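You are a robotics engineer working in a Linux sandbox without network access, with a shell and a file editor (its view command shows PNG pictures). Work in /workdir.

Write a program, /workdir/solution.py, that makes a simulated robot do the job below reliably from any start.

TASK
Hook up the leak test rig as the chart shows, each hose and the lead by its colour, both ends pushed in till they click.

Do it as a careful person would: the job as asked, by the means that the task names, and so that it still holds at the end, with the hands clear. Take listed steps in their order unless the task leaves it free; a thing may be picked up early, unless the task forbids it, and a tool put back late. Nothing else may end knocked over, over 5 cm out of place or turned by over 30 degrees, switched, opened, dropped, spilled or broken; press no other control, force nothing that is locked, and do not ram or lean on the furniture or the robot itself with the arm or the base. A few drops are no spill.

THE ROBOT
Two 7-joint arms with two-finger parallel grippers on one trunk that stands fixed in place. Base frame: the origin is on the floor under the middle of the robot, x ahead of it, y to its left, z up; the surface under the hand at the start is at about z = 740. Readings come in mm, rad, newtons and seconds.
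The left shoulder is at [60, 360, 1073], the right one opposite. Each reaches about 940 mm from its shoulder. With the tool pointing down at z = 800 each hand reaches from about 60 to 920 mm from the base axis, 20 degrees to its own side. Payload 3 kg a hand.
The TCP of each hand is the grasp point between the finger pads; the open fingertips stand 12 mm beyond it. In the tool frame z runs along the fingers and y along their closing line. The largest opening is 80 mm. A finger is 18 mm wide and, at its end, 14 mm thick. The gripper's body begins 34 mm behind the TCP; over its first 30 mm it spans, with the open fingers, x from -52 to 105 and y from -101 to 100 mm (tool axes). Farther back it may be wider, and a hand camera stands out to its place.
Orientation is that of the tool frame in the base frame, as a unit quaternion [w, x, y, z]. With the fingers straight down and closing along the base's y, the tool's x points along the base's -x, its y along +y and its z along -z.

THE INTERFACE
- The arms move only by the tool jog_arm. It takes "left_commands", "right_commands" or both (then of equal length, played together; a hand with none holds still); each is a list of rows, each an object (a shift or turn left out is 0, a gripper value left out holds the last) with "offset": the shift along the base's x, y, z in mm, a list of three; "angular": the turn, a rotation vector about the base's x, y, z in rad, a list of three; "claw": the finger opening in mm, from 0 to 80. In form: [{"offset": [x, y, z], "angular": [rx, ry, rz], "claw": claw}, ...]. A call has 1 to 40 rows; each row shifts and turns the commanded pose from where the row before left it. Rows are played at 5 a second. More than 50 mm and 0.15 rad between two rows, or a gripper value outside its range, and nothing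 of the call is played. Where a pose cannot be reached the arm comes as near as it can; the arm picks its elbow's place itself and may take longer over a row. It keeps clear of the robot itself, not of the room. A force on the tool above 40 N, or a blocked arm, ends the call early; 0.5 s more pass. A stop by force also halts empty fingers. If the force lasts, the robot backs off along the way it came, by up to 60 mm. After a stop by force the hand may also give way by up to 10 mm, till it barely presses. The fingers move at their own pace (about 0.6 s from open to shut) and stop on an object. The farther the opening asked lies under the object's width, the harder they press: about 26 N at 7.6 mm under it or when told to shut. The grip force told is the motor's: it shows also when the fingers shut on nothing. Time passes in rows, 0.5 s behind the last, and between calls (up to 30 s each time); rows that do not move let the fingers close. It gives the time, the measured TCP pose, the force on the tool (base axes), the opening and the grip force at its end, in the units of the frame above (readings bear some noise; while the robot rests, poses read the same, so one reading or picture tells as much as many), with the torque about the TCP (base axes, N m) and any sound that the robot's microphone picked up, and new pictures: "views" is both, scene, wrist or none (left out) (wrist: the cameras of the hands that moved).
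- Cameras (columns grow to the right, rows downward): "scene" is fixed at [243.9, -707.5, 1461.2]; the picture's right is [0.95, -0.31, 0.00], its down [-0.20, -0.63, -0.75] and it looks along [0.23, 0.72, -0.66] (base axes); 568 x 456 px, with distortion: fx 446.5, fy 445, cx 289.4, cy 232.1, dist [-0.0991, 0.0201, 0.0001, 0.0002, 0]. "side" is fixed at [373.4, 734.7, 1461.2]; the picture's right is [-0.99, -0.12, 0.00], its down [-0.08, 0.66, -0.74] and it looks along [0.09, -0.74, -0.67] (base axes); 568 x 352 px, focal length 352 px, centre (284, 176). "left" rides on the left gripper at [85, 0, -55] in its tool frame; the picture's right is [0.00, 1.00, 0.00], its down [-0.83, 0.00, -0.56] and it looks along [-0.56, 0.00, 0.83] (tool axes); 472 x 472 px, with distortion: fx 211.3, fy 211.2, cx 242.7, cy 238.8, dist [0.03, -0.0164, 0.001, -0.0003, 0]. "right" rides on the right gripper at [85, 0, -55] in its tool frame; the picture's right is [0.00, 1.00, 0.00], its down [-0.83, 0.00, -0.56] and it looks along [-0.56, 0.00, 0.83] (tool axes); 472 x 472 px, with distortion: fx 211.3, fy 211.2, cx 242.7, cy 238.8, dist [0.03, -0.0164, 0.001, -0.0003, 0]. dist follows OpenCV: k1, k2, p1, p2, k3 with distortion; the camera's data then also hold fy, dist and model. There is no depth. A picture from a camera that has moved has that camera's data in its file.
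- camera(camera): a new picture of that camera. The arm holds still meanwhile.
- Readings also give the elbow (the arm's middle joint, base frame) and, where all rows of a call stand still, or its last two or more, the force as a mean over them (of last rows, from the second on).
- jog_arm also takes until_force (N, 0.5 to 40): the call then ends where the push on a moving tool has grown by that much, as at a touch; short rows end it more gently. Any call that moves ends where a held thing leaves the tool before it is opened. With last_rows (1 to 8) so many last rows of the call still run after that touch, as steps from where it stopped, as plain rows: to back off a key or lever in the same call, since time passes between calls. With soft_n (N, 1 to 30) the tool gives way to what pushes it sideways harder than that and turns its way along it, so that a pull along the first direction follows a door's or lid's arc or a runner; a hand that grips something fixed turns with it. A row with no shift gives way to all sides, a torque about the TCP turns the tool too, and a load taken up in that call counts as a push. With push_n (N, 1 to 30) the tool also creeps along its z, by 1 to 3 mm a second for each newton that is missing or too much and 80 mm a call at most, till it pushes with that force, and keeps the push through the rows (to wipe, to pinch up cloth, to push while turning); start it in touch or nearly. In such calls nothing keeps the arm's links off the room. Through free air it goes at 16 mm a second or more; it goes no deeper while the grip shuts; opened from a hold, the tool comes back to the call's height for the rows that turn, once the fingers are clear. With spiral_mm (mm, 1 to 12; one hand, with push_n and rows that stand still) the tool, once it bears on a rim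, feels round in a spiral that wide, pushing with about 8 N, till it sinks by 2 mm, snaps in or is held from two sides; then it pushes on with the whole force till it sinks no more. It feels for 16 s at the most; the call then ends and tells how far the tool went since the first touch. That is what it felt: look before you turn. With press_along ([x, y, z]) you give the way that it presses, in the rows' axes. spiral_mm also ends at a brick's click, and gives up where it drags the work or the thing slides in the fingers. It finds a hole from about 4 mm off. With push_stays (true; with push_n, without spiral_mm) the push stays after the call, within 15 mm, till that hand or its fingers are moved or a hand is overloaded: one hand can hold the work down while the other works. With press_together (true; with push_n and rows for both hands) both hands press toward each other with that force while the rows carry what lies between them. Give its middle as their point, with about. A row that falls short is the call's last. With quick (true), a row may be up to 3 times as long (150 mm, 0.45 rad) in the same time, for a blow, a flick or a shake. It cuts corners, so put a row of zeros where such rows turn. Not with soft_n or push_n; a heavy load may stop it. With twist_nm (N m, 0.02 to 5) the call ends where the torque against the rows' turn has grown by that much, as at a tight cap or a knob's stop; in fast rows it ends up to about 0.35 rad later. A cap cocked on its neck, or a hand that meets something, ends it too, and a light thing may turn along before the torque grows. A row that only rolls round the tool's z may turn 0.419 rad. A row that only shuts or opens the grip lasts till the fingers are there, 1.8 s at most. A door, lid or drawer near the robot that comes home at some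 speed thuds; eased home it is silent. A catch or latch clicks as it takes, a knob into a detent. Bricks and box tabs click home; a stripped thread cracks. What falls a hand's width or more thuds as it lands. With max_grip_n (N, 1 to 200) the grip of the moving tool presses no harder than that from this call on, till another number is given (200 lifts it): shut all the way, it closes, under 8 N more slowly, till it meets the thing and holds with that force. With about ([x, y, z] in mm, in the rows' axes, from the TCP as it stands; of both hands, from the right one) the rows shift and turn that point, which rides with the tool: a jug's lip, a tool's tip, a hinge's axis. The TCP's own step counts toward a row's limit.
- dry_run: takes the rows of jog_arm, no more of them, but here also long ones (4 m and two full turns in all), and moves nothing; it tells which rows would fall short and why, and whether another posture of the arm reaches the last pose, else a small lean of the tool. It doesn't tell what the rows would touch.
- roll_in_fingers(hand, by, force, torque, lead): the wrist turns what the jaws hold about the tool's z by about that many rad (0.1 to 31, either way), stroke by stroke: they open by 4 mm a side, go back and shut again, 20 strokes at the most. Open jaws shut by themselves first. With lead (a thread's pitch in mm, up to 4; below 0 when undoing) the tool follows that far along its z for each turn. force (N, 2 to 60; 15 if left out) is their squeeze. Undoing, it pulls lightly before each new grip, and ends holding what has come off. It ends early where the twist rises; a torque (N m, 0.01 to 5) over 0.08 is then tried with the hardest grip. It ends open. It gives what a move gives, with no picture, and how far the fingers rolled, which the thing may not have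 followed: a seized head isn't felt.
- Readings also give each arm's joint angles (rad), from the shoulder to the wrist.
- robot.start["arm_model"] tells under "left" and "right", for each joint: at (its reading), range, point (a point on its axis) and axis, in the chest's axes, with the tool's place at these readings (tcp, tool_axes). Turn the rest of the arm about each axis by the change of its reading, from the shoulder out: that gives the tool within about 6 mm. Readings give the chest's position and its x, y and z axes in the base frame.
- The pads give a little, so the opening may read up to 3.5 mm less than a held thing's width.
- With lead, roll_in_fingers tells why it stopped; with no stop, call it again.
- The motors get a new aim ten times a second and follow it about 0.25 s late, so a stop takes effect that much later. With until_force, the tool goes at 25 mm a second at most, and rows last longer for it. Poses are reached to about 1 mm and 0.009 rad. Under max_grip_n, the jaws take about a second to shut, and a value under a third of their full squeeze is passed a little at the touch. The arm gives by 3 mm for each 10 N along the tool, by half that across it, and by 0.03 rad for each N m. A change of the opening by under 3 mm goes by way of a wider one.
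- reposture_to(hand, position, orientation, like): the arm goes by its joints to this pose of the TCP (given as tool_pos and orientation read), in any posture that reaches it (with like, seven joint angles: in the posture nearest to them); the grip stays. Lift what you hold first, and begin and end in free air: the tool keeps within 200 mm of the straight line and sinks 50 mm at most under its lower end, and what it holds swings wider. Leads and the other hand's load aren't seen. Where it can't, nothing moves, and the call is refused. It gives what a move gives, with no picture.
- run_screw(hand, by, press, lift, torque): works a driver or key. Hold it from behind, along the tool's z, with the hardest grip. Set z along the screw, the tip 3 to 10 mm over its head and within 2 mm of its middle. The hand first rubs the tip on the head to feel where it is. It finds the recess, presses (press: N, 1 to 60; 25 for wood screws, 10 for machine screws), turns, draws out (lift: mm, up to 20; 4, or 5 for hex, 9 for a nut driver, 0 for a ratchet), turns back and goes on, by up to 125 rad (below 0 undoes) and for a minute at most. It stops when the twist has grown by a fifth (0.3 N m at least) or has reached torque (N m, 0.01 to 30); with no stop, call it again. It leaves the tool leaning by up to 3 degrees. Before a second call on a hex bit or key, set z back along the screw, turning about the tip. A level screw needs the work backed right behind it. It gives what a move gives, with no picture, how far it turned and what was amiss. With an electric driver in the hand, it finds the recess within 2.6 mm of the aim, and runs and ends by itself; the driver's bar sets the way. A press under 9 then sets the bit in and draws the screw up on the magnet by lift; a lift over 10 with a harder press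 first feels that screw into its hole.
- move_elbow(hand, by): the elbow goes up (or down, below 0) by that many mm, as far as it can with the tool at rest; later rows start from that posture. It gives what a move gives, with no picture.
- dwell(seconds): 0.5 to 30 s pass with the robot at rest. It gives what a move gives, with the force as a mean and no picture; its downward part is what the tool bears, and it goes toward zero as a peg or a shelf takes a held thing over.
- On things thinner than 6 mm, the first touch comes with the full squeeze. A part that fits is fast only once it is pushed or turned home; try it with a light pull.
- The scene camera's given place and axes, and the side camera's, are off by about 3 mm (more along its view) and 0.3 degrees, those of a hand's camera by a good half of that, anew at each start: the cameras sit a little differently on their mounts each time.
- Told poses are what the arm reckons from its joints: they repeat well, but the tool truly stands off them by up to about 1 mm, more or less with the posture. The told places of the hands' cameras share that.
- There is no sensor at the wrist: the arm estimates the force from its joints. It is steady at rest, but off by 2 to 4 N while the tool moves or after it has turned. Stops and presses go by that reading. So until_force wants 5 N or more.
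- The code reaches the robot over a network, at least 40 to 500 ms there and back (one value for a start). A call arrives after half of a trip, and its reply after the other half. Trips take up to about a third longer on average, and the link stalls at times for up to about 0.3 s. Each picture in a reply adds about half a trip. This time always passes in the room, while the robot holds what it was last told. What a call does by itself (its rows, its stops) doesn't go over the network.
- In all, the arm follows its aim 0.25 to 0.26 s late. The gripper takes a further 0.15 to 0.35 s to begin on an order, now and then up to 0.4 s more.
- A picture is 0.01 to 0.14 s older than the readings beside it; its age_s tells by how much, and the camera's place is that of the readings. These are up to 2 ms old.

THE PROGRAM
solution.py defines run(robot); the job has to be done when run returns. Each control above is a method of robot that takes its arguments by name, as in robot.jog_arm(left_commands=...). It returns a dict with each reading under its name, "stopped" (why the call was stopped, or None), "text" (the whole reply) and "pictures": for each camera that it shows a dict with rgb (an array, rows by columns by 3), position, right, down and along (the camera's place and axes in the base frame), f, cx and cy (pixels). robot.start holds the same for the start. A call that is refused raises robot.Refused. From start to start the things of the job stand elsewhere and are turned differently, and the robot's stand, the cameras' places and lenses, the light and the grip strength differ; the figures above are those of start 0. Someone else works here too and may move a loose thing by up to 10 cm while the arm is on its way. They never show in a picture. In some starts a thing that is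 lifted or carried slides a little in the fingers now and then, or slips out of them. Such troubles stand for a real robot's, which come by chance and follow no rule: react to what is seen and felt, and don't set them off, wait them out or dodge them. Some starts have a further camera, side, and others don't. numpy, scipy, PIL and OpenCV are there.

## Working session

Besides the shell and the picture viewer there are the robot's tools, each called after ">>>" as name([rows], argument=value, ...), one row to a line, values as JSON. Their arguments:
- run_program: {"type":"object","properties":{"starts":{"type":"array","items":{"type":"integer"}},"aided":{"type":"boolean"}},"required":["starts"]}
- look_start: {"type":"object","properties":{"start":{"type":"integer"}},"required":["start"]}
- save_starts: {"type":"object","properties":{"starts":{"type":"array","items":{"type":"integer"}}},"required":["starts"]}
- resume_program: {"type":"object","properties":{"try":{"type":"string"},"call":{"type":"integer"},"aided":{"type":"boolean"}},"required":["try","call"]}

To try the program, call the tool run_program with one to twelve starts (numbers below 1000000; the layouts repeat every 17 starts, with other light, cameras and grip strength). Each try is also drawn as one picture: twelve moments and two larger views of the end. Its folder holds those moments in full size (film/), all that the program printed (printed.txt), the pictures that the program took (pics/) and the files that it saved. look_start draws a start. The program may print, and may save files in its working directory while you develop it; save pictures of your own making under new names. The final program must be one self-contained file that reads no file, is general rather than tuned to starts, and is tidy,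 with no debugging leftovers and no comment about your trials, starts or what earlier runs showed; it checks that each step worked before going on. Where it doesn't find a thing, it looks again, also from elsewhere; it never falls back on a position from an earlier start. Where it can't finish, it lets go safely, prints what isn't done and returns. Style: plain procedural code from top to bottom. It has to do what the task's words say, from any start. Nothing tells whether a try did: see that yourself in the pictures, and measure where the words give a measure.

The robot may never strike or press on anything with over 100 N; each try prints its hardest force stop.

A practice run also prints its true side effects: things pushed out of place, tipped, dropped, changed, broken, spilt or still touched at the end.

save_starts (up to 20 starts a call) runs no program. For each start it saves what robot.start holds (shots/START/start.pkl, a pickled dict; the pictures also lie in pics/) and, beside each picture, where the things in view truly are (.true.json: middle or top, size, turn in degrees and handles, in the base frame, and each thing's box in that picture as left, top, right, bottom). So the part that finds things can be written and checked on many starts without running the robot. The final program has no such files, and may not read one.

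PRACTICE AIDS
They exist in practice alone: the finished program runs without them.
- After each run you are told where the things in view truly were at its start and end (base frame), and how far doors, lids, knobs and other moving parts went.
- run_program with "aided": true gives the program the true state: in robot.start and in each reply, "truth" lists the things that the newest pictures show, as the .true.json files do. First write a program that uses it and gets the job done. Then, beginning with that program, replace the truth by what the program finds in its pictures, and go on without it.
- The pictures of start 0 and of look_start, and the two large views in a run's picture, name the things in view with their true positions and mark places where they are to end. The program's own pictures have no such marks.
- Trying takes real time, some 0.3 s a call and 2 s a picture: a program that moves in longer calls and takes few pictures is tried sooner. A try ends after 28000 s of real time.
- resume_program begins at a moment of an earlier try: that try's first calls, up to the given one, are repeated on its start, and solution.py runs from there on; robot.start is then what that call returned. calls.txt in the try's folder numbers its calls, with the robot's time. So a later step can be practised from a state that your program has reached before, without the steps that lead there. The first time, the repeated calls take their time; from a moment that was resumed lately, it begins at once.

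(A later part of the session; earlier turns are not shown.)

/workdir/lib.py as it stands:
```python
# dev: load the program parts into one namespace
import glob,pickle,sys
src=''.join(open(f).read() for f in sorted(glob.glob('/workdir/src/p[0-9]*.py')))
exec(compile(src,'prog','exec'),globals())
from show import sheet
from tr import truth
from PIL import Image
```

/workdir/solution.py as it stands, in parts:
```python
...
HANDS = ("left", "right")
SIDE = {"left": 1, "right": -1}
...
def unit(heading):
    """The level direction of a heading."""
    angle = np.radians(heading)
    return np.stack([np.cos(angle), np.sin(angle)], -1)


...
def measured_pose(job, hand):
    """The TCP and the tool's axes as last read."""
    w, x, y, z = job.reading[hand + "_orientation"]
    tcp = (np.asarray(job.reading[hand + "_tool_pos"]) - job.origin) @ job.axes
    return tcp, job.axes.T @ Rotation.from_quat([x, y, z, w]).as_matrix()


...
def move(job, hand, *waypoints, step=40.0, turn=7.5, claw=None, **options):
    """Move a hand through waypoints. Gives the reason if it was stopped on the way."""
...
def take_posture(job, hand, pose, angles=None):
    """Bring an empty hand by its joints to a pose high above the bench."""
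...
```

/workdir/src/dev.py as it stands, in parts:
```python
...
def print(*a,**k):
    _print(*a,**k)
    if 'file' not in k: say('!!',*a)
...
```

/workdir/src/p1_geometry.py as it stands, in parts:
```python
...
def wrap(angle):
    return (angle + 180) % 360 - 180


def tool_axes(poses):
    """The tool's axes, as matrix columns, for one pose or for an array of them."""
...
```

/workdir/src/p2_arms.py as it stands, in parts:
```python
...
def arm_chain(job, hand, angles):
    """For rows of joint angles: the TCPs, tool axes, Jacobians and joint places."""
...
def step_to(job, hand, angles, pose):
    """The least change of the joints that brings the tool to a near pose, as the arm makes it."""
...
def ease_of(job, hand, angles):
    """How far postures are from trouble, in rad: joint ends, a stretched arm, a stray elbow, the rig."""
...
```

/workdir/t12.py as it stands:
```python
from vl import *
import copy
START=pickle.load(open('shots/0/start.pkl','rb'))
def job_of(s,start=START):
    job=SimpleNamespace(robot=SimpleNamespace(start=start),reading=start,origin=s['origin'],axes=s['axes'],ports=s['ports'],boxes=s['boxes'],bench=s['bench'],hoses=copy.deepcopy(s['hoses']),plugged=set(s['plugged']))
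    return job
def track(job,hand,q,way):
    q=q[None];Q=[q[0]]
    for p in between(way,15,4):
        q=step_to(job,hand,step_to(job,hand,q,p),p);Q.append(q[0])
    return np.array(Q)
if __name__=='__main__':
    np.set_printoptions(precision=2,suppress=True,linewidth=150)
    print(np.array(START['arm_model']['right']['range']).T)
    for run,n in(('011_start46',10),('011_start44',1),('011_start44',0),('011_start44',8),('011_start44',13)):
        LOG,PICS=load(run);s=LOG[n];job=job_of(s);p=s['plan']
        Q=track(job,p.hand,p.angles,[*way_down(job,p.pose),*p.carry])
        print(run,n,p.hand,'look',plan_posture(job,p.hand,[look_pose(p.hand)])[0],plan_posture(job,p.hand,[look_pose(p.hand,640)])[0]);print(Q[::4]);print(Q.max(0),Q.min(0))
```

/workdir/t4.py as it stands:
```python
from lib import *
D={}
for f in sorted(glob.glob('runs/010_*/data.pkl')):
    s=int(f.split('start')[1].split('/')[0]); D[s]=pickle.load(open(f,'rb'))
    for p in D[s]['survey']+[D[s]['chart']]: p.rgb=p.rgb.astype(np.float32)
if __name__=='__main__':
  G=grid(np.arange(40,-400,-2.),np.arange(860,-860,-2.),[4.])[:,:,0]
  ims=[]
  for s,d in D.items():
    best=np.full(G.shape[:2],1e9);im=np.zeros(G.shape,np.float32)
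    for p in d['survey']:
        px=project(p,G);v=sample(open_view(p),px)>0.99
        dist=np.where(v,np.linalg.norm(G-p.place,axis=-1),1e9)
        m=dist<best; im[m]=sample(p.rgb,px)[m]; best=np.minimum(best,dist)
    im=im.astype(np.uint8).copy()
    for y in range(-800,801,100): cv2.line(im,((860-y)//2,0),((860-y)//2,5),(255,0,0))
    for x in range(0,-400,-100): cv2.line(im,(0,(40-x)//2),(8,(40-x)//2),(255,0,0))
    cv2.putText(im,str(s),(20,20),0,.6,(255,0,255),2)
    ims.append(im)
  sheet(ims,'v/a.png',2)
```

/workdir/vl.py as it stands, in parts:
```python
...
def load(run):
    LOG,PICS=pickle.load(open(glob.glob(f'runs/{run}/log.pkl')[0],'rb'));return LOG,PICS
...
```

>>> run_program(starts=[44])

```text
start 44: the program ran to its end; ended at 58 s after 49 calls; force stops 0; side effects: none; picture: runs/012_start44/film.png
truly, at the start (base frame, mm): yellow hose middle [291.0, -96.0, 744.0]; yellow coupling middle [295.0, 149.0, 747.0], turned -80.0 degrees; yellow coupling middle [289.0, -341.0, 747.0], turned -114.0 degrees; red hose middle [327.0, -206.0, 744.0]; red coupling middle [314.0, 39.0, 747.0], turned -86.0 degrees; red coupling middle [348.0, -450.0, 747.0], turned -92.0 degrees; blue hose middle [356.0, -34.0, 744.0]; blue coupling middle [363.0, 211.0, 747.0], turned -137.0 degrees; blue coupling middle [349.0, -279.0, 747.0], turned -55.0 degrees; green hose middle [465.0, -184.0, 744.0]; green coupling middle [485.0, 60.0, 747.0], turned -107.0 degrees; green coupling middle [456.0, -428.0, 747.0], turned -82.0 degrees; black lead middle [440.0, -72.0, 743.0]; black plug middle [472.0, 168.0, 747.0], turned -94.0 degrees; black plug middle [375.0, -305.0, 747.0], turned -99.0 degrees; hook-up chart middle [722.0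, -74.0, 920.0], turned -85.0 degrees
truly, at the end (base frame, mm): yellow hose middle [291.0, -96.0, 744.0]; yellow coupling middle [295.0, 149.0, 747.0], turned -80.0 degrees; yellow coupling middle [289.0, -341.0, 747.0], turned -114.0 degrees; red hose middle [327.0, -206.0, 744.0]; red coupling middle [314.0, 39.0, 747.0], turned -86.0 degrees; red coupling middle [348.0, -450.0, 747.0], turned -92.0 degrees; blue hose middle [356.0, -34.0, 744.0]; blue coupling middle [363.0, 211.0, 747.0], turned -137.0 degrees; blue coupling middle [349.0, -279.0, 747.0], turned -55.0 degrees; green hose middle [465.0, -184.0, 744.0]; green coupling middle [485.0, 60.0, 747.0], turned -107.0 degrees; green coupling middle [456.0, -428.0, 747.0], turned -82.0 degrees; black lead middle [440.0, -72.0, 743.0]; black plug middle [472.0, 168.0, 747.0], turned -94.0 degrees; black plug middle [375.0, -305.0, 747.0], turned -99.0 degrees; hook-up chart middle [722.0, -74.0, 920.0], turned -85.0 degrees
```

```bash
cd /workdir && cut -c1-300 runs/012_start44/log.txt
```

```text
CASE left [-120.  314.  240.   81.    0.]
look [ 1.32 -1.17 -1.12  2.76 -0.96  1.4   0.96]
asked [ 1.63 -1.05 -1.17  2.69 -0.99  1.27 -0.53]
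got   [ 1.6  -0.98 -1.15  2.69 -0.94  1.21 -0.56]
dry left hand would fall short: row 3, 4, 5, 6 (row 3: joint 4 at its end (1 is at the shoulder); short by 19.0 mm and 0.0 rad; another posture of the arm reaches the last pose)
[-134.  314.  213.   81.    0.] err [-0. -1. -1. -0.  0.] [ 1.59 -0.96 -1.2   2.75 -1.    1.13 -0.54] dq [-0.    0.01  0.    0.    0.   -0.01 -0.  ]  
[-147.  314.  187.   81.    0.] err [-1. -0. -0. -0.  0.] [ 1.59 -0.94 -1.26  2.81 -1.07  1.07 -0.5 ] dq [-0.   -0.    0.    0.   -0.01 -0.    0.  ]  
[-161.  314.  160.   81.    0.] err [-0. -0.  0. -0.  0.] [ 1.61 -0.9  -1.33  2.85 -1.13  0.99 -0.46] dq [-0.01  0.01  0.01  0.    0.   -0.01 -0.  ]  
[-175.  314.  133.   81.    0.] err [-1.  0.  0. -0.  0.] [ 1.6  -0.71 -1.35  2.9  -1.11  0.79 -0.46] dq [-0.05  0.15  0.07  0.02  0.1  -0.13 -0.06]  
[-188.  314.  107.   81.    0.] err [-0.  1.  0. -0. -0.] [ 1.57 -0.38 -1.3   2.96 -0.94  0.46 -0.55] dq [-0.15  0.42  0.23  0.05  0.37 -0.37 -0.22]  
[-202.  314.   80.   81.    0.] err [-0. -0. -0. -0.  0.] [ 1.72 -0.14 -1.37  3.   -0.72  0.21 -0.67] dq [-0.1   0.61  0.3   0.09  0.7  -0.55 -0.43]  
[-202.  314.   50.   81.    0.] err [-0.  0. 19. -0. -0.] [ 2.2  -0.03 -1.71  3.03 -0.25  0.11 -1.  ] dq [ 0.21  0.71  0.16  0.17  1.31 -0.59 -0.84]  t: 13.4
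left_tool_pos: [307.1, 202.6, 808.8]
left_orientation: [0.001, 0.762, 0.648, -0.001]
left_force: [2.0, -2.2, 1.5]
left_wrist_torque: [-0.01, 0
[-192.  339.   50.   81.    0.] err [ -6. -14.  19.  -0.  -0.] [ 2.08 -0.04 -1.68  3.03 -0.37  0.11 -0.96] dq [ 0.19  0.67  0.2   0.16  1.18 -0.57 -0.71]  t: 14.2
left_tool_pos: [311.9, 214.0, 808.6]
left_orientation: [0.002, 0.762, 0.648, -0.001]
left_force: [0.6, -1.6, 1.6]
left_wrist_torque: [-0.12, 0
[-181.  364.   50.   81.    0.] err [-16. -39.  19.  -0.  -0.] [ 2.08 -0.04 -1.68  3.03 -0.37  0.11 -0.95] dq [ 0.28  0.65  0.2   0.15  1.18 -0.55 -0.62]  t: 15.0
left_tool_pos: [311.9, 214.0, 808.7]
left_orientation: [0.002, 0.762, 0.648, -0.001]
left_force: [0.6, -1.6, 1.3]
left_wrist_torque: [-0.11, 0
[-171.  389.   50.   81.    0.] err [-27. -64.  19.  -0.  -0.] [ 2.08 -0.04 -1.68  3.03 -0.37  0.11 -0.95] dq [ 0.36  0.64  0.2   0.16  1.17 -0.53 -0.52]  t: 15.9
left_tool_pos: [311.9, 214.0, 808.7]
left_orientation: [0.002, 0.762, 0.648, -0.001]
left_force: [0.6, -1.5, 1.3]
left_wrist_torque: [-0.13, 0
[-160.  414.   50.   81.    0.] err [-37. -89.  19.  -0.  -0.] [ 2.08 -0.04 -1.68  3.03 -0.37  0.11 -0.95] dq [ 0.43  0.63  0.21  0.17  1.15 -0.52 -0.43]  t: 16.7
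left_tool_pos: [311.9, 214.0, 808.7]
left_orientation: [0.002, 0.762, 0.648, -0.001]
left_force: [0.8, -1.6, 1.2]
left_wrist_torque: [-0.11, 0
[-150.  439.   50.   81.    0.] err [ -47. -114.   19.   -0.   -0.] [ 2.08 -0.04 -1.68  3.03 -0.37  0.11 -0.95] dq [ 0.49  0.62  0.22  0.18  1.13 -0.51 -0.33]  t: 17.5
left_tool_pos: [311.9, 214.0, 808.7]
left_orientation: [0.002, 0.762, 0.648, -0.001]
left_force: [0.7, -1.7, 1.3]
left_wrist_torque: [-0.1, 0.
[-140.  464.   50.   81.    0.] err [ -58. -139.   19.   -0.   -0.] [ 2.08 -0.04 -1.68  3.03 -0.37  0.11 -0.95] dq [ 0.54  0.62  0.24  0.21  1.11 -0.51 -0.24]  t: 18.4
left_tool_pos: [311.9, 214.0, 808.7]
left_orientation: [0.002, 0.762, 0.648, -0.001]
left_force: [0.8, -1.7, 1.3]
left_wrist_torque: [-0.11, 0
[-129.  489.   50.   81.    0.] err [ -68. -164.   19.   -0.   -0.] [ 2.08 -0.04 -1.68  3.03 -0.37  0.11 -0.95] dq [ 0.58  0.62  0.25  0.24  1.09 -0.51 -0.15]  t: 19.2
left_tool_pos: [311.9, 214.0, 808.7]
left_orientation: [0.002, 0.762, 0.648, -0.001]
left_force: [0.9, -1.7, 1.3]
left_wrist_torque: [-0.11, 0
[-119.  514.   50.   81.    0.] err [ -78. -189.   19.   -0.   -0.] [ 2.08 -0.04 -1.68  3.03 -0.37  0.11 -0.95] dq [ 0.62  0.63  0.27  0.27  1.06 -0.51 -0.06]  t: 20.0
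left_tool_pos: [311.9, 214.0, 808.7]
left_orientation: [0.002, 0.762, 0.648, -0.001]
left_force: [0.8, -1.6, 1.4]
left_wrist_torque: [-0.12, 0
[-119.  514.   80.   81.    0.] err [ -79. -188.   19.   -0.   -0.] [ 1.37 -0.26 -1.09  3.02 -0.75  0.33 -0.71] dq [ 0.05  0.35  0.67  0.21  0.53 -0.3   0.28]  t: 21.6
left_tool_pos: [311.6, 214.3, 838.7]
left_orientation: [0.002, 0.762, 0.647, -0.002]
left_force: [0.8, -1.2, 1.5]
left_wrist_torque: [-0.17, 0
[-119.  514.  110.   81.    0.] err [ -78. -189.   18.   -0.   -0.] [ 1.25 -0.45 -0.98  3.02 -0.8   0.53 -0.68] dq [ 0.11  0.17  0.56  0.18  0.35 -0.16  0.4 ]  t: 22.4
left_tool_pos: [312.2, 213.5, 868.5]
left_orientation: [0.003, 0.762, 0.648, 0.0]
left_force: [0.7, 0.7, 1.5]
left_wrist_torque: [-0.47, 0.14,
[-119.  514.  140.   81.    0.] err [ -79. -188.   19.   -0.   -0.] [ 1.2  -0.62 -0.91  3.01 -0.79  0.7  -0.68] dq [ 0.21  0.06  0.45  0.16  0.27 -0.08  0.45]  t: 23.2
left_tool_pos: [311.7, 214.4, 899.2]
left_orientation: [0.003, 0.762, 0.648, 0.001]
left_force: [-0.8, -0.4, 1.2]
left_wrist_torque: [-0.2, -0
[-119.  514.  170.   81.    0.] err [ -78. -189.   19.   -0.   -0.] [ 1.17 -0.75 -0.83  3.   -0.73  0.84 -0.7 ] dq [ 0.26  0.02  0.39  0.15  0.25 -0.05  0.47]  t: 24.1
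left_tool_pos: [312.0, 213.7, 928.9]
left_orientation: [0.003, 0.762, 0.648, 0.001]
left_force: [-0.1, -0.4, 2.1]
left_wrist_torque: [-0.23, -
[-119.  514.  200.   81.    0.] err [ -79. -189.   19.   -0.   -0.] [ 1.17 -0.85 -0.78  2.97 -0.69  0.98 -0.71] dq [ 0.31 -0.01  0.35  0.14  0.23 -0.03  0.49]  t: 24.9
left_tool_pos: [311.5, 213.8, 958.7]
left_orientation: [0.003, 0.762, 0.647, 0.002]
left_force: [-1.5, -2.1, 0.4]
left_wrist_torque: [0.02, -0
[-119.  514.  230.   81.    0.] err [ -79. -189.   19.   -0.   -0.] [ 1.17 -0.93 -0.71  2.93 -0.63  1.09 -0.72] dq [ 0.33 -0.02  0.32  0.12  0.23 -0.02  0.49]  t: 25.7
left_tool_pos: [311.0, 214.0, 989.0]
left_orientation: [0.003, 0.762, 0.648, 0.001]
left_force: [0.7, -2.4, -0.8]
left_wrist_torque: [0.02, 0.
CASE left [-134.  410.  240.  180.    4.]
look [ 1.32 -1.17 -1.12  2.76 -0.96  1.4   0.96]
asked [ 0.07 -0.56  0.13  2.85  0.1   0.92  0.11]
got   [ 0.07 -0.55  0.13  2.84  0.09  0.92  0.11]
dry left hand would fall short: row 2 (row 2: joint 2, 4 at its end (1 is at the shoulder); short by 25.0 mm and 0.0 rad; another posture of the arm reaches the last pose)
[-134.  430.  227.  180.    3.] err [-0.  0.  0.  0.  0.] [ 0.04 -0.55  0.09  2.89  0.08  0.85  0.07] dq [ 0.   -0.   -0.01  0.    0.01  0.   -0.  ]  
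[-134.  451.  213.  180.    1.] err [-1.  0.  0.  0.  0.] [ 0.01 -0.53  0.06  2.92  0.06  0.78  0.02] dq [ 0.   -0.   -0.01 -0.    0.01  0.   -0.01]  
[-134.  471.  200.  180.    0.] err [-0.  0.  0.  0.  0.] [-0.02 -0.51  0.03  2.95  0.03  0.7  -0.02] dq [ 0.   -0.   -0.   -0.    0.    0.01  0.  ]  
[-158.  471.  200.  180.    0.] err [ 0. -0. -0.  0.  0.] [-0.02 -0.61  0.03  3.02  0.03  0.73 -0.02] dq [ 0.  0. -0. -0. -0.  0.  0.]  
[-182.  471.  200.  180.    0.] err [-0.  0.  0.  0.  0.] [-0.71 -1.    0.93  3.03  0.87  1.07 -0.61] dq [-0.69 -0.27  0.9  -0.06  0.85  0.3  -0.59]  
[-206.  471.  200.  180.    0.] err [0. 0. 0. 0. 0.] [-0.99 -1.72  1.24  3.03  1.26  1.76 -0.88] dq [-0.97 -0.86  1.22 -0.13  1.23  0.92 -0.86]  
[-230.  471.  200.  180.    0.] err [24.  0.  0.  0.  0.] [-1.   -1.72  1.24  3.03  1.26  1.76 -0.88] dq [-0.98 -0.69  1.21 -0.2   1.23  0.82 -0.86]  t: 39.0
left_tool_pos: [303.7, 359.6, 940.3]
left_orientation: [-0.002, -0.004, 1.0, -0.003]
left_force: [0.1, 1.9, 1.6]
left_wrist_torque: [-0.16, 0.
[-206.  471.  210.  180.    0.] err [24. -0.  1.  0.  0.] [-1.06 -1.59  1.2   2.96  1.21  1.66 -0.88] dq [-1.05 -0.69  1.18 -0.19  1.18  0.77 -0.86]  t: 39.8
left_tool_pos: [327.7, 359.5, 950.7]
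left_orientation: [-0.003, -0.004, 1.0, -0.003]
left_force: [-1.7, -0.9, 0.4]
left_wrist_torque: [-0.02, 
[-182.  471.  220.  180.    0.] err [24.  0.  0.  0.  0.] [-1.11 -1.46  1.18  2.88  1.16  1.56 -0.86] dq [-1.09 -0.67  1.15 -0.18  1.14  0.7  -0.84]  t: 40.8
left_tool_pos: [351.2, 360.1, 960.3]
left_orientation: [-0.003, -0.004, 1.0, -0.003]
left_force: [-1.6, -0.4, -0.1]
left_wrist_torque: [0.06, 
[-158.  471.  230.  180.    0.] err [24. -0.  0.  0.  0.] [-1.18 -1.41  1.18  2.81  1.15  1.55 -0.86] dq [-1.16 -0.71  1.15 -0.18  1.12  0.7  -0.85]  t: 41.6
left_tool_pos: [375.3, 359.5, 970.5]
left_orientation: [-0.003, -0.004, 1.0, -0.003]
left_force: [-1.5, -1.6, 0.6]
left_wrist_torque: [0.08, -
[-134.  471.  240.  180.    0.] err [24.  0.  0.  0.  0.] [-1.26 -1.38  1.19  2.72  1.15  1.56 -0.86] dq [-1.24 -0.77  1.16 -0.19  1.12  0.71 -0.85]  t: 42.4
left_tool_pos: [399.8, 359.7, 980.4]
left_orientation: [-0.003, -0.004, 1.0, -0.003]
left_force: [-1.0, 0.1, 0.6]
left_wrist_torque: [-0.06, -
CASE right [-101. -309.  240.  -51.   35.]
look [ 0.78 -1.11 -1.18  2.66 -1.    1.41  0.32]
refused it found no way there; nothing moved
CASE right [-120.  -90.  240.   71.   35.]
look [ 0.78 -1.11 -1.18  2.66 -1.    1.4   0.32]
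asked [ 1.27 -1.11 -1.35  2.94 -1.07  0.57 -3.45]
got   [ 1.27 -1.11 -1.34  2.94 -1.05  0.57 -3.47]
dry right hand would fall short: row 1, 2 (row 1: the arm would meet the robot's body; short by 40.0 mm and 0.0 rad; another posture of the arm reaches the last pose)
[-123.  -90.  213.   71.   35.] err [-1.  1.  0. -0.  0.] [ 1.25 -0.87 -1.36  2.99 -0.92  0.33 -3.58] dq [-0.05  0.16  0.09  0.03  0.22 -0.14 -0.14]  
[-126.  -90.  187.   71.   35.] err [ 3.  0. 27. -0.  0.] [ 1.25 -0.87 -1.36  2.99 -0.92  0.33 -3.58] dq [-0.11  0.06  0.21  0.04  0.32 -0.02 -0.18]  t: 54.4
left_tool_pos: [399.6, 359.6, 980.4]
left_orientation: [-0.002, -0.004, 1.0, -0.003]
left_force: [1.1, -0.3, 2.1]
left_wrist_torque: [0.07, 0.
[-130.  -90.  160.   71.   35.] err [ 6.  0. 54. -0.  0.] [ 1.25 -0.87 -1.36  2.99 -0.92  0.33 -3.58] dq [-0.22 -0.04  0.35  0.06  0.45  0.11 -0.25]  t: 55.2
left_tool_pos: [399.6, 359.6, 980.4]
left_orientation: [-0.002, -0.004, 1.0, -0.003]
left_force: [0.9, -0.4, 2.2]
left_wrist_torque: [0.08, 0.
[-133.  -90.  133.   71.   35.] err [ 9.  0. 80. -0.  0.] [ 1.25 -0.87 -1.36  2.99 -0.92  0.33 -3.58] dq [-0.4  -0.14  0.54  0.12  0.66  0.25 -0.43]  t: 56.1
left_tool_pos: [399.6, 359.6, 980.4]
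left_orientation: [-0.002, -0.004, 1.0, -0.003]
left_force: [0.9, -0.6, 2.2]
left_wrist_torque: [0.09, 0.
[-136.  -90.  107.   71.   35.] err [ 12.   0. 107.  -0.   0.] [ 1.25 -0.87 -1.36  2.99 -0.92  0.33 -3.58] dq [-0.54 -0.1   0.69  0.21  0.99  0.26 -0.72]  t: 56.9
left_tool_pos: [399.6, 359.6, 980.4]
left_orientation: [-0.002, -0.004, 1.0, -0.003]
left_force: [0.8, -0.6, 2.0]
left_wrist_torque: [0.09, 0.
[-139.  -90.   80.   71.   35.] err [ 15.   0. 134.  -0.   0.] [ 1.25 -0.87 -1.36  2.99 -0.92  0.33 -3.58] dq [-0.55  0.05  0.76  0.24  1.14  0.16 -0.77]  t: 57.7
left_tool_pos: [399.6, 359.6, 980.4]
left_orientation: [-0.002, -0.004, 1.0, -0.003]
left_force: [0.7, -0.6, 2.1]
left_wrist_torque: [0.1, 0.0
```

```bash
cd /workdir
cat > t13.py <<'E'
from t12 import *
np.set_printoptions(precision=0,suppress=True,linewidth=150)
job=SimpleNamespace(robot=SimpleNamespace(start=START),reading=START,origin=np.zeros(3),axes=np.eye(3))
for hand,q,t in [('left',[1.61,-0.9,-1.33,2.85,-1.13,0.99,-0.46],'free'),('left',[1.6,-0.71,-1.35,2.9,-1.11,0.79,-0.46],'avoid'),('left',[1.57,-0.38,-1.3,2.96,-0.94,0.46,-0.55],'avoid'),('left',[1.72,-0.14,-1.37,3.,-0.72,0.21,-0.67],'avoid'),('left',[2.2,-0.03,-1.71,3.03,-0.25,0.11,-1.],'avoid'),
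  ('left',[1.37,-0.26,-1.09,3.02,-0.75,0.33,-0.71],'avoid?'),('left',[1.25,-0.45,-0.98,3.02,-0.8,0.53,-0.68],'avoid?'),('left',[-0.02,-0.61,0.03,3.02,0.03,0.73,-0.02],'free'),('left',[-0.99,-1.72,1.24,3.03,1.26,1.76,-0.88],'lim'),
  ('right',[0.99,-1.14,-1.04,2.95,-1.59,1.37,-1.28],'refused'),('right',[1.27,-1.11,-1.34,2.94,-1.05,0.57,-3.47],'free'),('right',[1.25,-0.87,-1.36,2.99,-0.92,0.33,-3.58],'avoid')]:
    tcp,ax,_,pl=arm_chain(job,hand,np.array([q]));sh=pl[0,0]
    w7=tcp[0]-210*ax[0][:,2]
    print(t,hand,'elbow',pl[0,3]-sh,'w6',pl[0,4]-sh,'r',np.hypot(*(pl[0,4]-sh)[:2]).round(),np.linalg.norm(pl[0,4]-sh).round(),'w7',w7-sh,'tcp',tcp[0]-sh)
E
python t13.py; ls runs/012_start44/film
```

```text
free left elbow [ 89. 232. 212.] w6 [261. -73.  33.] r 271.0 273.0 w7 [ 287. -157.   37.] tcp [ 288. -158. -173.]
avoid left elbow [ 86. 190. 251.] w6 [246. -74.   8.] r 257.0 257.0 w7 [ 272. -158.   11.] tcp [ 273. -158. -199.]
avoid left elbow [ 79.  97. 302.] w6 [225. -75. -20.] r 237.0 238.0 w7 [ 259. -156.  -17.] tcp [ 259. -156. -227.]
avoid left elbow [ 84.  16. 315.] w6 [204. -82. -46.] r 220.0 225.0 w7 [ 247. -158.  -42.] tcp [ 249. -159. -252.]
avoid left elbow [ 78. -31. 315.] w6 [182. -99. -57.] r 207.0 215.0 w7 [ 247. -158.  -54.] tcp [ 247. -159. -264.]
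avoid? left elbow [ 63.  58. 315.] w6 [205. -69. -28.] r 216.0 218.0 w7 [ 251. -144.  -25.] tcp [ 251. -145. -235.]
avoid? left elbow [ 35. 113. 305.] w6 [207. -68.   1.] r 218.0 218.0 w7 [ 251. -144.    4.] tcp [ 251. -144. -206.]
free left elbow [-113.   -5.  306.] w6 [205.  -2.  76.] r 205.0 218.0 w7 [293.  -1.  79.] tcp [ 293.   -1. -131.]
lim left elbow [-108. -307.  -20.] w6 [189. -69.  75.] r 201.0 215.0 w7 [245.  -1.  78.] tcp [ 245.   -2. -132.]
refused right elbow [ -88. -265.  170.] w6 [221. -36.  90.] r 224.0 241.0 w7 [271.  35.  78.] tcp [348. -57. -94.]
free right elbow [  -5. -286.  157.] w6 [242.  -9.  30.] r 242.0 244.0 w7 [290.  45.  80.] tcp [329. 160. -92.]
avoid right elbow [   4. -244.  217.] w6 [228.  -3.   3.] r 228.0 228.0 w7 [285.  45.  50.] tcp [ 323.  157. -123.]
00_0s.png
01_6s.png
02_11s.png
03_17s.png
04_22s.png
05_29s.png
06_34s.png
07_40s.png
08_45s.png
09_52s.png
10_58s.png
11_58s.png
```

View /workdir/runs/012_start44/film.png

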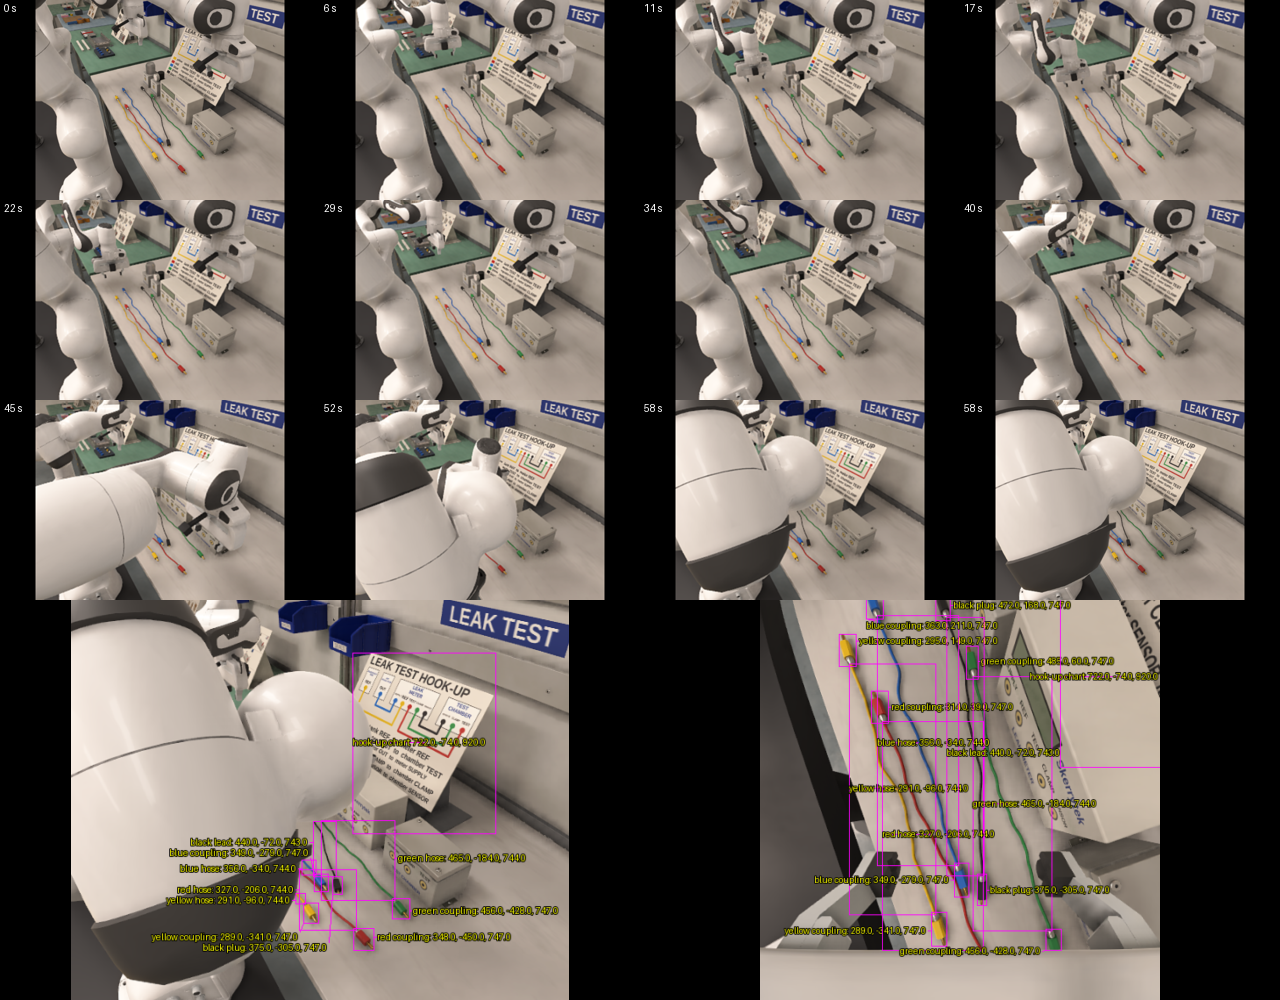

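```bash
cd /workdir && cat > t14.py <<'E'
from t12 import *
import time
np.set_printoptions(precision=2,suppress=True,linewidth=170)
def all_postures(job,hand,pose,n=200):
    low,high=np.array(job.robot.start['arm_model'][hand]['range']).T
    q=np.random.default_rng(0).uniform(low,high,(n,7));q[:,3]=2.3
    for _ in range(16):
        d=step_to(job,hand,q,pose)-q
        q=q+d/np.maximum(np.abs(d).max(1,keepdims=True)/0.7,1)
    m=(low+high)/2;q=m+np.radians(wrap(np.degrees(q-m)))
    tcp,ax,_,_=arm_chain(job,hand,q)
    ok=(np.linalg.norm(tcp-pose[:3],axis=1)<1)&(np.abs(ax-tool_axes(pose)).max((1,2))<.01)
    return q[ok]
if __name__=='__main__':
    LOG,PICS=load('011_start46');job=job_of(LOG[0])
    for pose in [(-66,-313,58,0,35),(-21,-313,58,0,35),(-177,-407,15,-62,35),(-177,-407,95,-62,20),(-200,-300,12,-90,0),(-200,-300,120,-90,0),(-134,-410,240,180,4)]:
        pose=np.array(pose,float);t=time.time()
        q=all_postures(job,'right',pose,600);e=ease_of(job,'right',q);n=len(q);q=q[e>.05];e=e[e>.05]
        print(pose,n,len(q),round(time.time()-t,2))
        q=q[np.abs(q[:,0])<2.9];o=np.argsort(q[:,6]);last=-9
        for k in o:
            if q[k,6]-last>.45:
                last=q[k,6];pl=arm_chain(job,'right',q[k:k+1])[3][0];print('   ',q[k],np.round(pl[3]-pl[0]))
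E
python t14.py
```

```text
[ -66. -313.   58.    0.   35.] 587 107 0.06
    [ 1.21 -1.32 -2.01  2.82 -2.53  0.88 -1.91] [ -39. -321.   45.]
    [-1.66  0.84  1.15  2.74 -2.58  0.59 -1.41] [  54. -263.  186.]
    [ 1.75 -0.54 -2.09  2.69 -2.73  0.43 -0.95] [ 107. -180.  251.]
    [-2.14 -0.35  2.27  2.67  2.8   0.39  0.6 ] [139. 100. 278.]
    [ 1.39  0.61 -1.11  2.72  2.63  0.52  1.06] [110. 195. 238.]
[ -21. -313.   58.    0.   35.] 590 118 0.06
    [ 1.37 -1.31 -1.97  2.69 -2.46  0.87 -1.88] [  12. -322.   51.]
    [-1.49  0.81  1.1   2.61 -2.51  0.54 -1.38] [  95. -248.  190.]
    [-1.17  0.53  0.91  2.55 -2.69  0.37 -0.92] [ 140. -160.  248.]
    [-2.43 -0.37  2.51  2.53  2.8   0.32  0.55] [165.  79. 270.]
    [ 1.2   0.59 -0.99  2.58  2.58  0.45  1.03] [142. 173. 238.]
    [ 1.55  1.02 -1.17  2.66  2.46  0.74  1.55] [ 82. 285. 137.]
[-177. -407.   15.  -62.   35.] 586 151 0.08
    [-1.92  1.    1.1   2.99 -2.46  1.33 -0.77] [ -26. -294.  141.]
    [-1.3   0.41  0.87  2.91 -2.29  0.85 -0.31] [ 108. -152.  268.]
    [-2.8  -0.32  2.61  2.82 -2.36  0.46  0.15] [172.  17. 277.]
    [-2.29 -0.55  2.25  2.75 -2.56  0.26  0.6 ] [185. 116. 242.]
[-177. -407.   95.  -62.   20.] 580 80 0.09
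    [ 1.53  0.44 -1.26  2.95  1.76  0.08 -3.51] [ 85. 154. 275.]
    [ 0.56 -0.26 -1.17  2.99 -1.75  0.39 -0.99] [ -0. -90. 314.]
    [-1.91 -0.3   1.44  2.85 -2.08 -0.1  -0.4 ] [105.  51. 305.]
    [ 1.13  0.32 -1.5   2.75 -2.48 -0.14  0.11] [119.  60. 298.]
    [ 1.05  0.29 -1.09  2.7   2.81 -0.14  1.41] [127.  75. 291.]
    [-2.03 -0.28  2.13  2.78  2.34 -0.13  2.01] [119.  85. 292.]
[-200. -300.   12.  -90.    0.] 583 127 0.09
    [ 0.13  0.36  0.15  2.75  2.13 -0.06 -3.43] [185.  37. 267.]
    [-2.15 -0.39  2.56  2.86  1.82  0.22 -2.95] [138. 130. 265.]
    [ 2.61 -0.42 -2.4   2.98  1.06 -0.32 -2.44] [189. -45. 263.]
    [ 0.49  0.42 -0.72  2.99 -1.04 -0.32 -0.74] [188.  40. 264.]
    [-1.27  0.47  0.79  2.88 -1.81  0.34 -0.28] [ 115. -169.  255.]
    [-0.19  0.36 -0.12  2.76 -2.08 -0.05  0.21] [182. -45. 268.]
    [-0.04  0.39 -0.18  2.67 -2.44 -0.11  0.67] [195. -22. 261.]
[-200. -300.  120.  -90.    0.] 583 15 0.09
    [-1.82 -0.32  1.6   2.73 -2.43 -0.51  0.71] [105.  80. 299.]
    [ 1.99 -0.15 -1.89  2.68  2.8  -0.44  1.99] [102. -35. 308.]
[-134. -410.  240.  180.    4.] 589 221 0.07
    [ 1.64  1.16 -2.    2.73  0.96  1.38 -1.1 ] [ 54. 280. 158.]
    [-0.94 -0.62  0.64  2.8   0.4   0.96 -0.65] [-37. 132. 296.]
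    [-0.11 -0.52 -0.24  2.81 -0.18  0.91 -0.2 ] [-90. -10. 314.]
    [ 0.61 -0.84 -0.97  2.76 -0.75  1.16  0.25] [-128. -174.  245.]
```

```bash
cd /workdir && python - <<'E'
from t4 import *
print({s:(s%17,np.round(d['origin'][:2]).tolist()) for s,d in D.items()})
E
cat > probe2.py <<'E'
def all_postures(job,hand,pose,rng,n=200):
    low,high=np.array(job.robot.start['arm_model'][hand]['range']).T
    q=rng.uniform(low,high,(n,7));q[:,3]=2.3
    for _ in range(16):
        d=step_to(job,hand,q,pose)-q
        q=q+d/np.maximum(np.abs(d).max(1,keepdims=True)/0.7,1)
    m=(low+high)/2;q=m+np.radians(wrap(np.degrees(q-m)))
    tcp,ax,_,_=arm_chain(job,hand,q)
    ok=(np.linalg.norm(tcp-pose[:3],axis=1)<1)&(np.abs(ax-tool_axes(pose)).max((1,2))<.01)
    return q[ok]
def run(robot):
    import pickle
    job = SimpleNamespace(robot=robot, reading=robot.start, origin=np.array([0,0,740.]), axes=np.eye(3),
                          ports=np.zeros((0, 3)), boxes=[], bench=None, hoses={}, plugged=set(), heard="")
    job.aim = {hand: measured_pose(job, hand) for hand in HANDS}
    J=lambda h:np.array(job.reading[h+'_joint angles'])
    rng=np.random.default_rng(int(abs(robot.start['left_tool_pos'][0])*1000));R=[]
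    while job.reading['t']<520:
        hand=HANDS[len(R)//8%2];S=np.array([60,360*SIDE[hand],333.])
        az=rng.uniform(-45,45);pose=np.array([0,0,rng.uniform(75,240),rng.uniform(-180,180),rng.choice([0,15,35])])
        if pose[4]>10: pose[3]*=.65
        w=S[:2]+rng.uniform(270,370)*unit(az);pose[:2]=w+210*tool_axes(pose)[:2,2]
        if pose[0]>520 or abs(pose[1])<130: continue
        q=all_postures(job,hand,pose,rng);q=q[(ease_of(job,hand,q)>.2)&(q[:,3]<2.8)&(np.abs(q[:,0])<2.2)]
        if not len(q): continue
        q=q[rng.integers(len(q))];rec=dict(hand=hand,asked=q,pose=pose,before=J(hand),steps=[]);R.append(rec)
        try: take_posture(job,hand,pose,q)
        except Trouble as t: rec['refused']=str(t);continue
        rec['got']=J(hand)
        for k in range(1,14):
            p=pose-np.array([*(10*k*unit(az)),0,0,0]);q0=J(hand)
            m=step_to(job,hand,step_to(job,hand,q0[None],p),p)
            if ease_of(job,hand,m)[0]<.03: break
            move(job,hand,p)
            dev=np.abs(J(hand)-m[0]).max();rec['steps'].append((q0,m[0],J(hand),dev))
            if dev>.05: rec['text']=job.reading['text'][-300:];break
        pickle.dump((R,robot.start['arm_model']),open('data.pkl','wb'))
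E
cat src/p1*.py src/p2*.py probe2.py > solution.py
```

```text
{27: (10, [508.0, -113.0]), 28: (11, [511.0, -113.0]), 29: (12, [510.0, -64.0]), 30: (13, [562.0, 37.0]), 31: (14, [558.0, -62.0]), 32: (15, [658.0, -63.0]), 33: (16, [561.0, 35.0]), 35: (1, [660.0, -66.0]), 37: (3, [510.0, -63.0]), 38: (4, [509.0, 86.0]), 41: (7, [656.0, 86.0]), 42: (8, [708.0, -13.0])}
```

>>> run_program(starts=[8,25,42])

```text
start 8: the program ran to its end; ended at 523 s after 375 calls; force stops 0; side effects: none; picture: runs/013_start8/film.png
truly, at the start (base frame, mm): yellow hose middle [493.0, 133.0, 744.0]; yellow coupling middle [514.0, 377.0, 747.0], turned -72.0 degrees; yellow coupling middle [471.0, -111.0, 747.0], turned -140.0 degrees; red hose middle [544.0, -92.0, 744.0]; red coupling middle [530.0, 152.0, 747.0], turned -67.0 degrees; red coupling middle [558.0, -337.0, 747.0], turned -105.0 degrees; blue hose middle [697.0, 204.0, 744.0]; blue coupling middle [703.0, 449.0, 747.0], turned -143.0 degrees; blue coupling middle [691.0, -41.0, 747.0], turned -45.0 degrees; green hose middle [589.0, -183.0, 744.0]; green coupling middle [577.0, 62.0, 747.0], turned -76.0 degrees; green coupling middle [602.0, -428.0, 747.0], turned -70.0 degrees; black lead middle [632.0, -4.0, 743.0]; black plug middle [642.0, 238.0, 747.0], turned -109.0 degrees; black plug middle [622.0, -246.0, 747.0], turned -88.0 degrees; hook-up chart middle [985.0, -71.0, 920.0], turned -103.0 degrees
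truly, at the end (base frame, mm): yellow hose middle [493.0, 133.0, 744.0]; yellow coupling middle [514.0, 377.0, 747.0], turned -72.0 degrees; yellow coupling middle [471.0, -111.0, 747.0], turned -140.0 degrees; red hose middle [544.0, -92.0, 744.0]; red coupling middle [530.0, 152.0, 747.0], turned -67.0 degrees; red coupling middle [558.0, -337.0, 747.0], turned -105.0 degrees; blue hose middle [697.0, 204.0, 744.0]; blue coupling middle [703.0, 449.0, 747.0], turned -143.0 degrees; blue coupling middle [691.0, -41.0, 747.0], turned -45.0 degrees; green hose middle [589.0, -183.0, 744.0]; green coupling middle [577.0, 62.0, 747.0], turned -76.0 degrees; green coupling middle [602.0, -428.0, 747.0], turned -70.0 degrees; black lead middle [632.0, -4.0, 743.0]; black plug middle [642.0, 238.0, 747.0], turned -109.0 degrees; black plug middle [622.0, -246.0, 747.0], turned -88.0 degrees

start 25: the program ran to its end; ended at 530 s after 400 calls; force stops 0; side effects: none; picture: runs/013_start25/film.png
truly, at the start (base frame, mm): yellow hose middle [493.0, 133.0, 744.0]; yellow coupling middle [514.0, 377.0, 747.0], turned -72.0 degrees; yellow coupling middle [471.0, -111.0, 747.0], turned -140.0 degrees; red hose middle [544.0, -92.0, 744.0]; red coupling middle [530.0, 152.0, 747.0], turned -67.0 degrees; red coupling middle [558.0, -337.0, 747.0], turned -105.0 degrees; blue hose middle [697.0, 204.0, 744.0]; blue coupling middle [703.0, 449.0, 747.0], turned -143.0 degrees; blue coupling middle [691.0, -41.0, 747.0], turned -45.0 degrees; green hose middle [589.0, -183.0, 744.0]; green coupling middle [577.0, 62.0, 747.0], turned -76.0 degrees; green coupling middle [602.0, -428.0, 747.0], turned -70.0 degrees; black lead middle [632.0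, -4.0, 743.0]; black plug middle [642.0, 238.0, 747.0], turned -109.0 degrees; black plug middle [622.0, -246.0, 747.0], turned -88.0 degrees
truly, at the end (base frame, mm): yellow hose middle [493.0, 133.0, 744.0]; yellow coupling middle [514.0, 377.0, 747.0], turned -72.0 degrees; yellow coupling middle [471.0, -111.0, 747.0], turned -140.0 degrees; red hose middle [544.0, -92.0, 744.0]; red coupling middle [530.0, 152.0, 747.0], turned -67.0 degrees; red coupling middle [558.0, -337.0, 747.0], turned -105.0 degrees; blue hose middle [697.0, 204.0, 744.0]; blue coupling middle [703.0, 449.0, 747.0], turned -143.0 degrees; blue coupling middle [691.0, -41.0, 747.0], turned -45.0 degrees; green hose middle [589.0, -183.0, 744.0]; green coupling middle [577.0, 62.0, 747.0], turned -76.0 degrees; green coupling middle [602.0, -428.0, 747.0], turned -70.0 degrees; black lead middle [632.0, -4.0, 743.0]; black plug middle [642.0, 238.0, 747.0], turned -109.0 degrees; black plug middle [622.0, -246.0, 747.0], turned -88.0 degrees

start 42: the program ran to its end; ended at 522 s after 353 calls; force stops 0; side effects: none; picture: runs/013_start42/film.png
truly, at the start (base frame, mm): yellow hose middle [493.0, 133.0, 744.0]; yellow coupling middle [514.0, 377.0, 747.0], turned -72.0 degrees; yellow coupling middle [471.0, -111.0, 747.0], turned -140.0 degrees; red hose middle [544.0, -92.0, 744.0]; red coupling middle [530.0, 152.0, 747.0], turned -67.0 degrees; red coupling middle [558.0, -337.0, 747.0], turned -105.0 degrees; blue hose middle [697.0, 204.0, 744.0]; blue coupling middle [703.0, 449.0, 747.0], turned -143.0 degrees; blue coupling middle [691.0, -41.0, 747.0], turned -45.0 degrees; green hose middle [589.0, -183.0, 744.0]; green coupling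 middle [577.0, 62.0, 747.0], turned -76.0 degrees; green coupling middle [602.0, -428.0, 747.0], turned -70.0 degrees; black lead middle [632.0, -4.0, 743.0]; black plug middle [642.0, 238.0, 747.0], turned -109.0 degrees; black plug middle [622.0, -246.0, 747.0], turned -88.0 degrees
truly, at the end (base frame, mm): yellow hose middle [493.0, 133.0, 744.0]; yellow coupling middle [514.0, 377.0, 747.0], turned -72.0 degrees; yellow coupling middle [471.0, -111.0, 747.0], turned -140.0 degrees; red hose middle [544.0, -92.0, 744.0]; red coupling middle [530.0, 152.0, 747.0], turned -67.0 degrees; red coupling middle [558.0, -337.0, 747.0], turned -105.0 degrees; blue hose middle [697.0, 204.0, 744.0]; blue coupling middle [703.0, 449.0, 747.0], turned -143.0 degrees; blue coupling middle [691.0, -41.0, 747.0], turned -45.0 degrees; green hose middle [589.0, -183.0, 744.0]; green coupling middle [577.0, 62.0, 747.0], turned -76.0 degrees; green coupling middle [602.0, -428.0, 747.0], turned -70.0 degrees; black lead middle [632.0, -4.0, 743.0]; black plug middle [642.0, 238.0, 747.0], turned -109.0 degrees; black plug middle [622.0, -246.0, 747.0], turned -88.0 degrees
```

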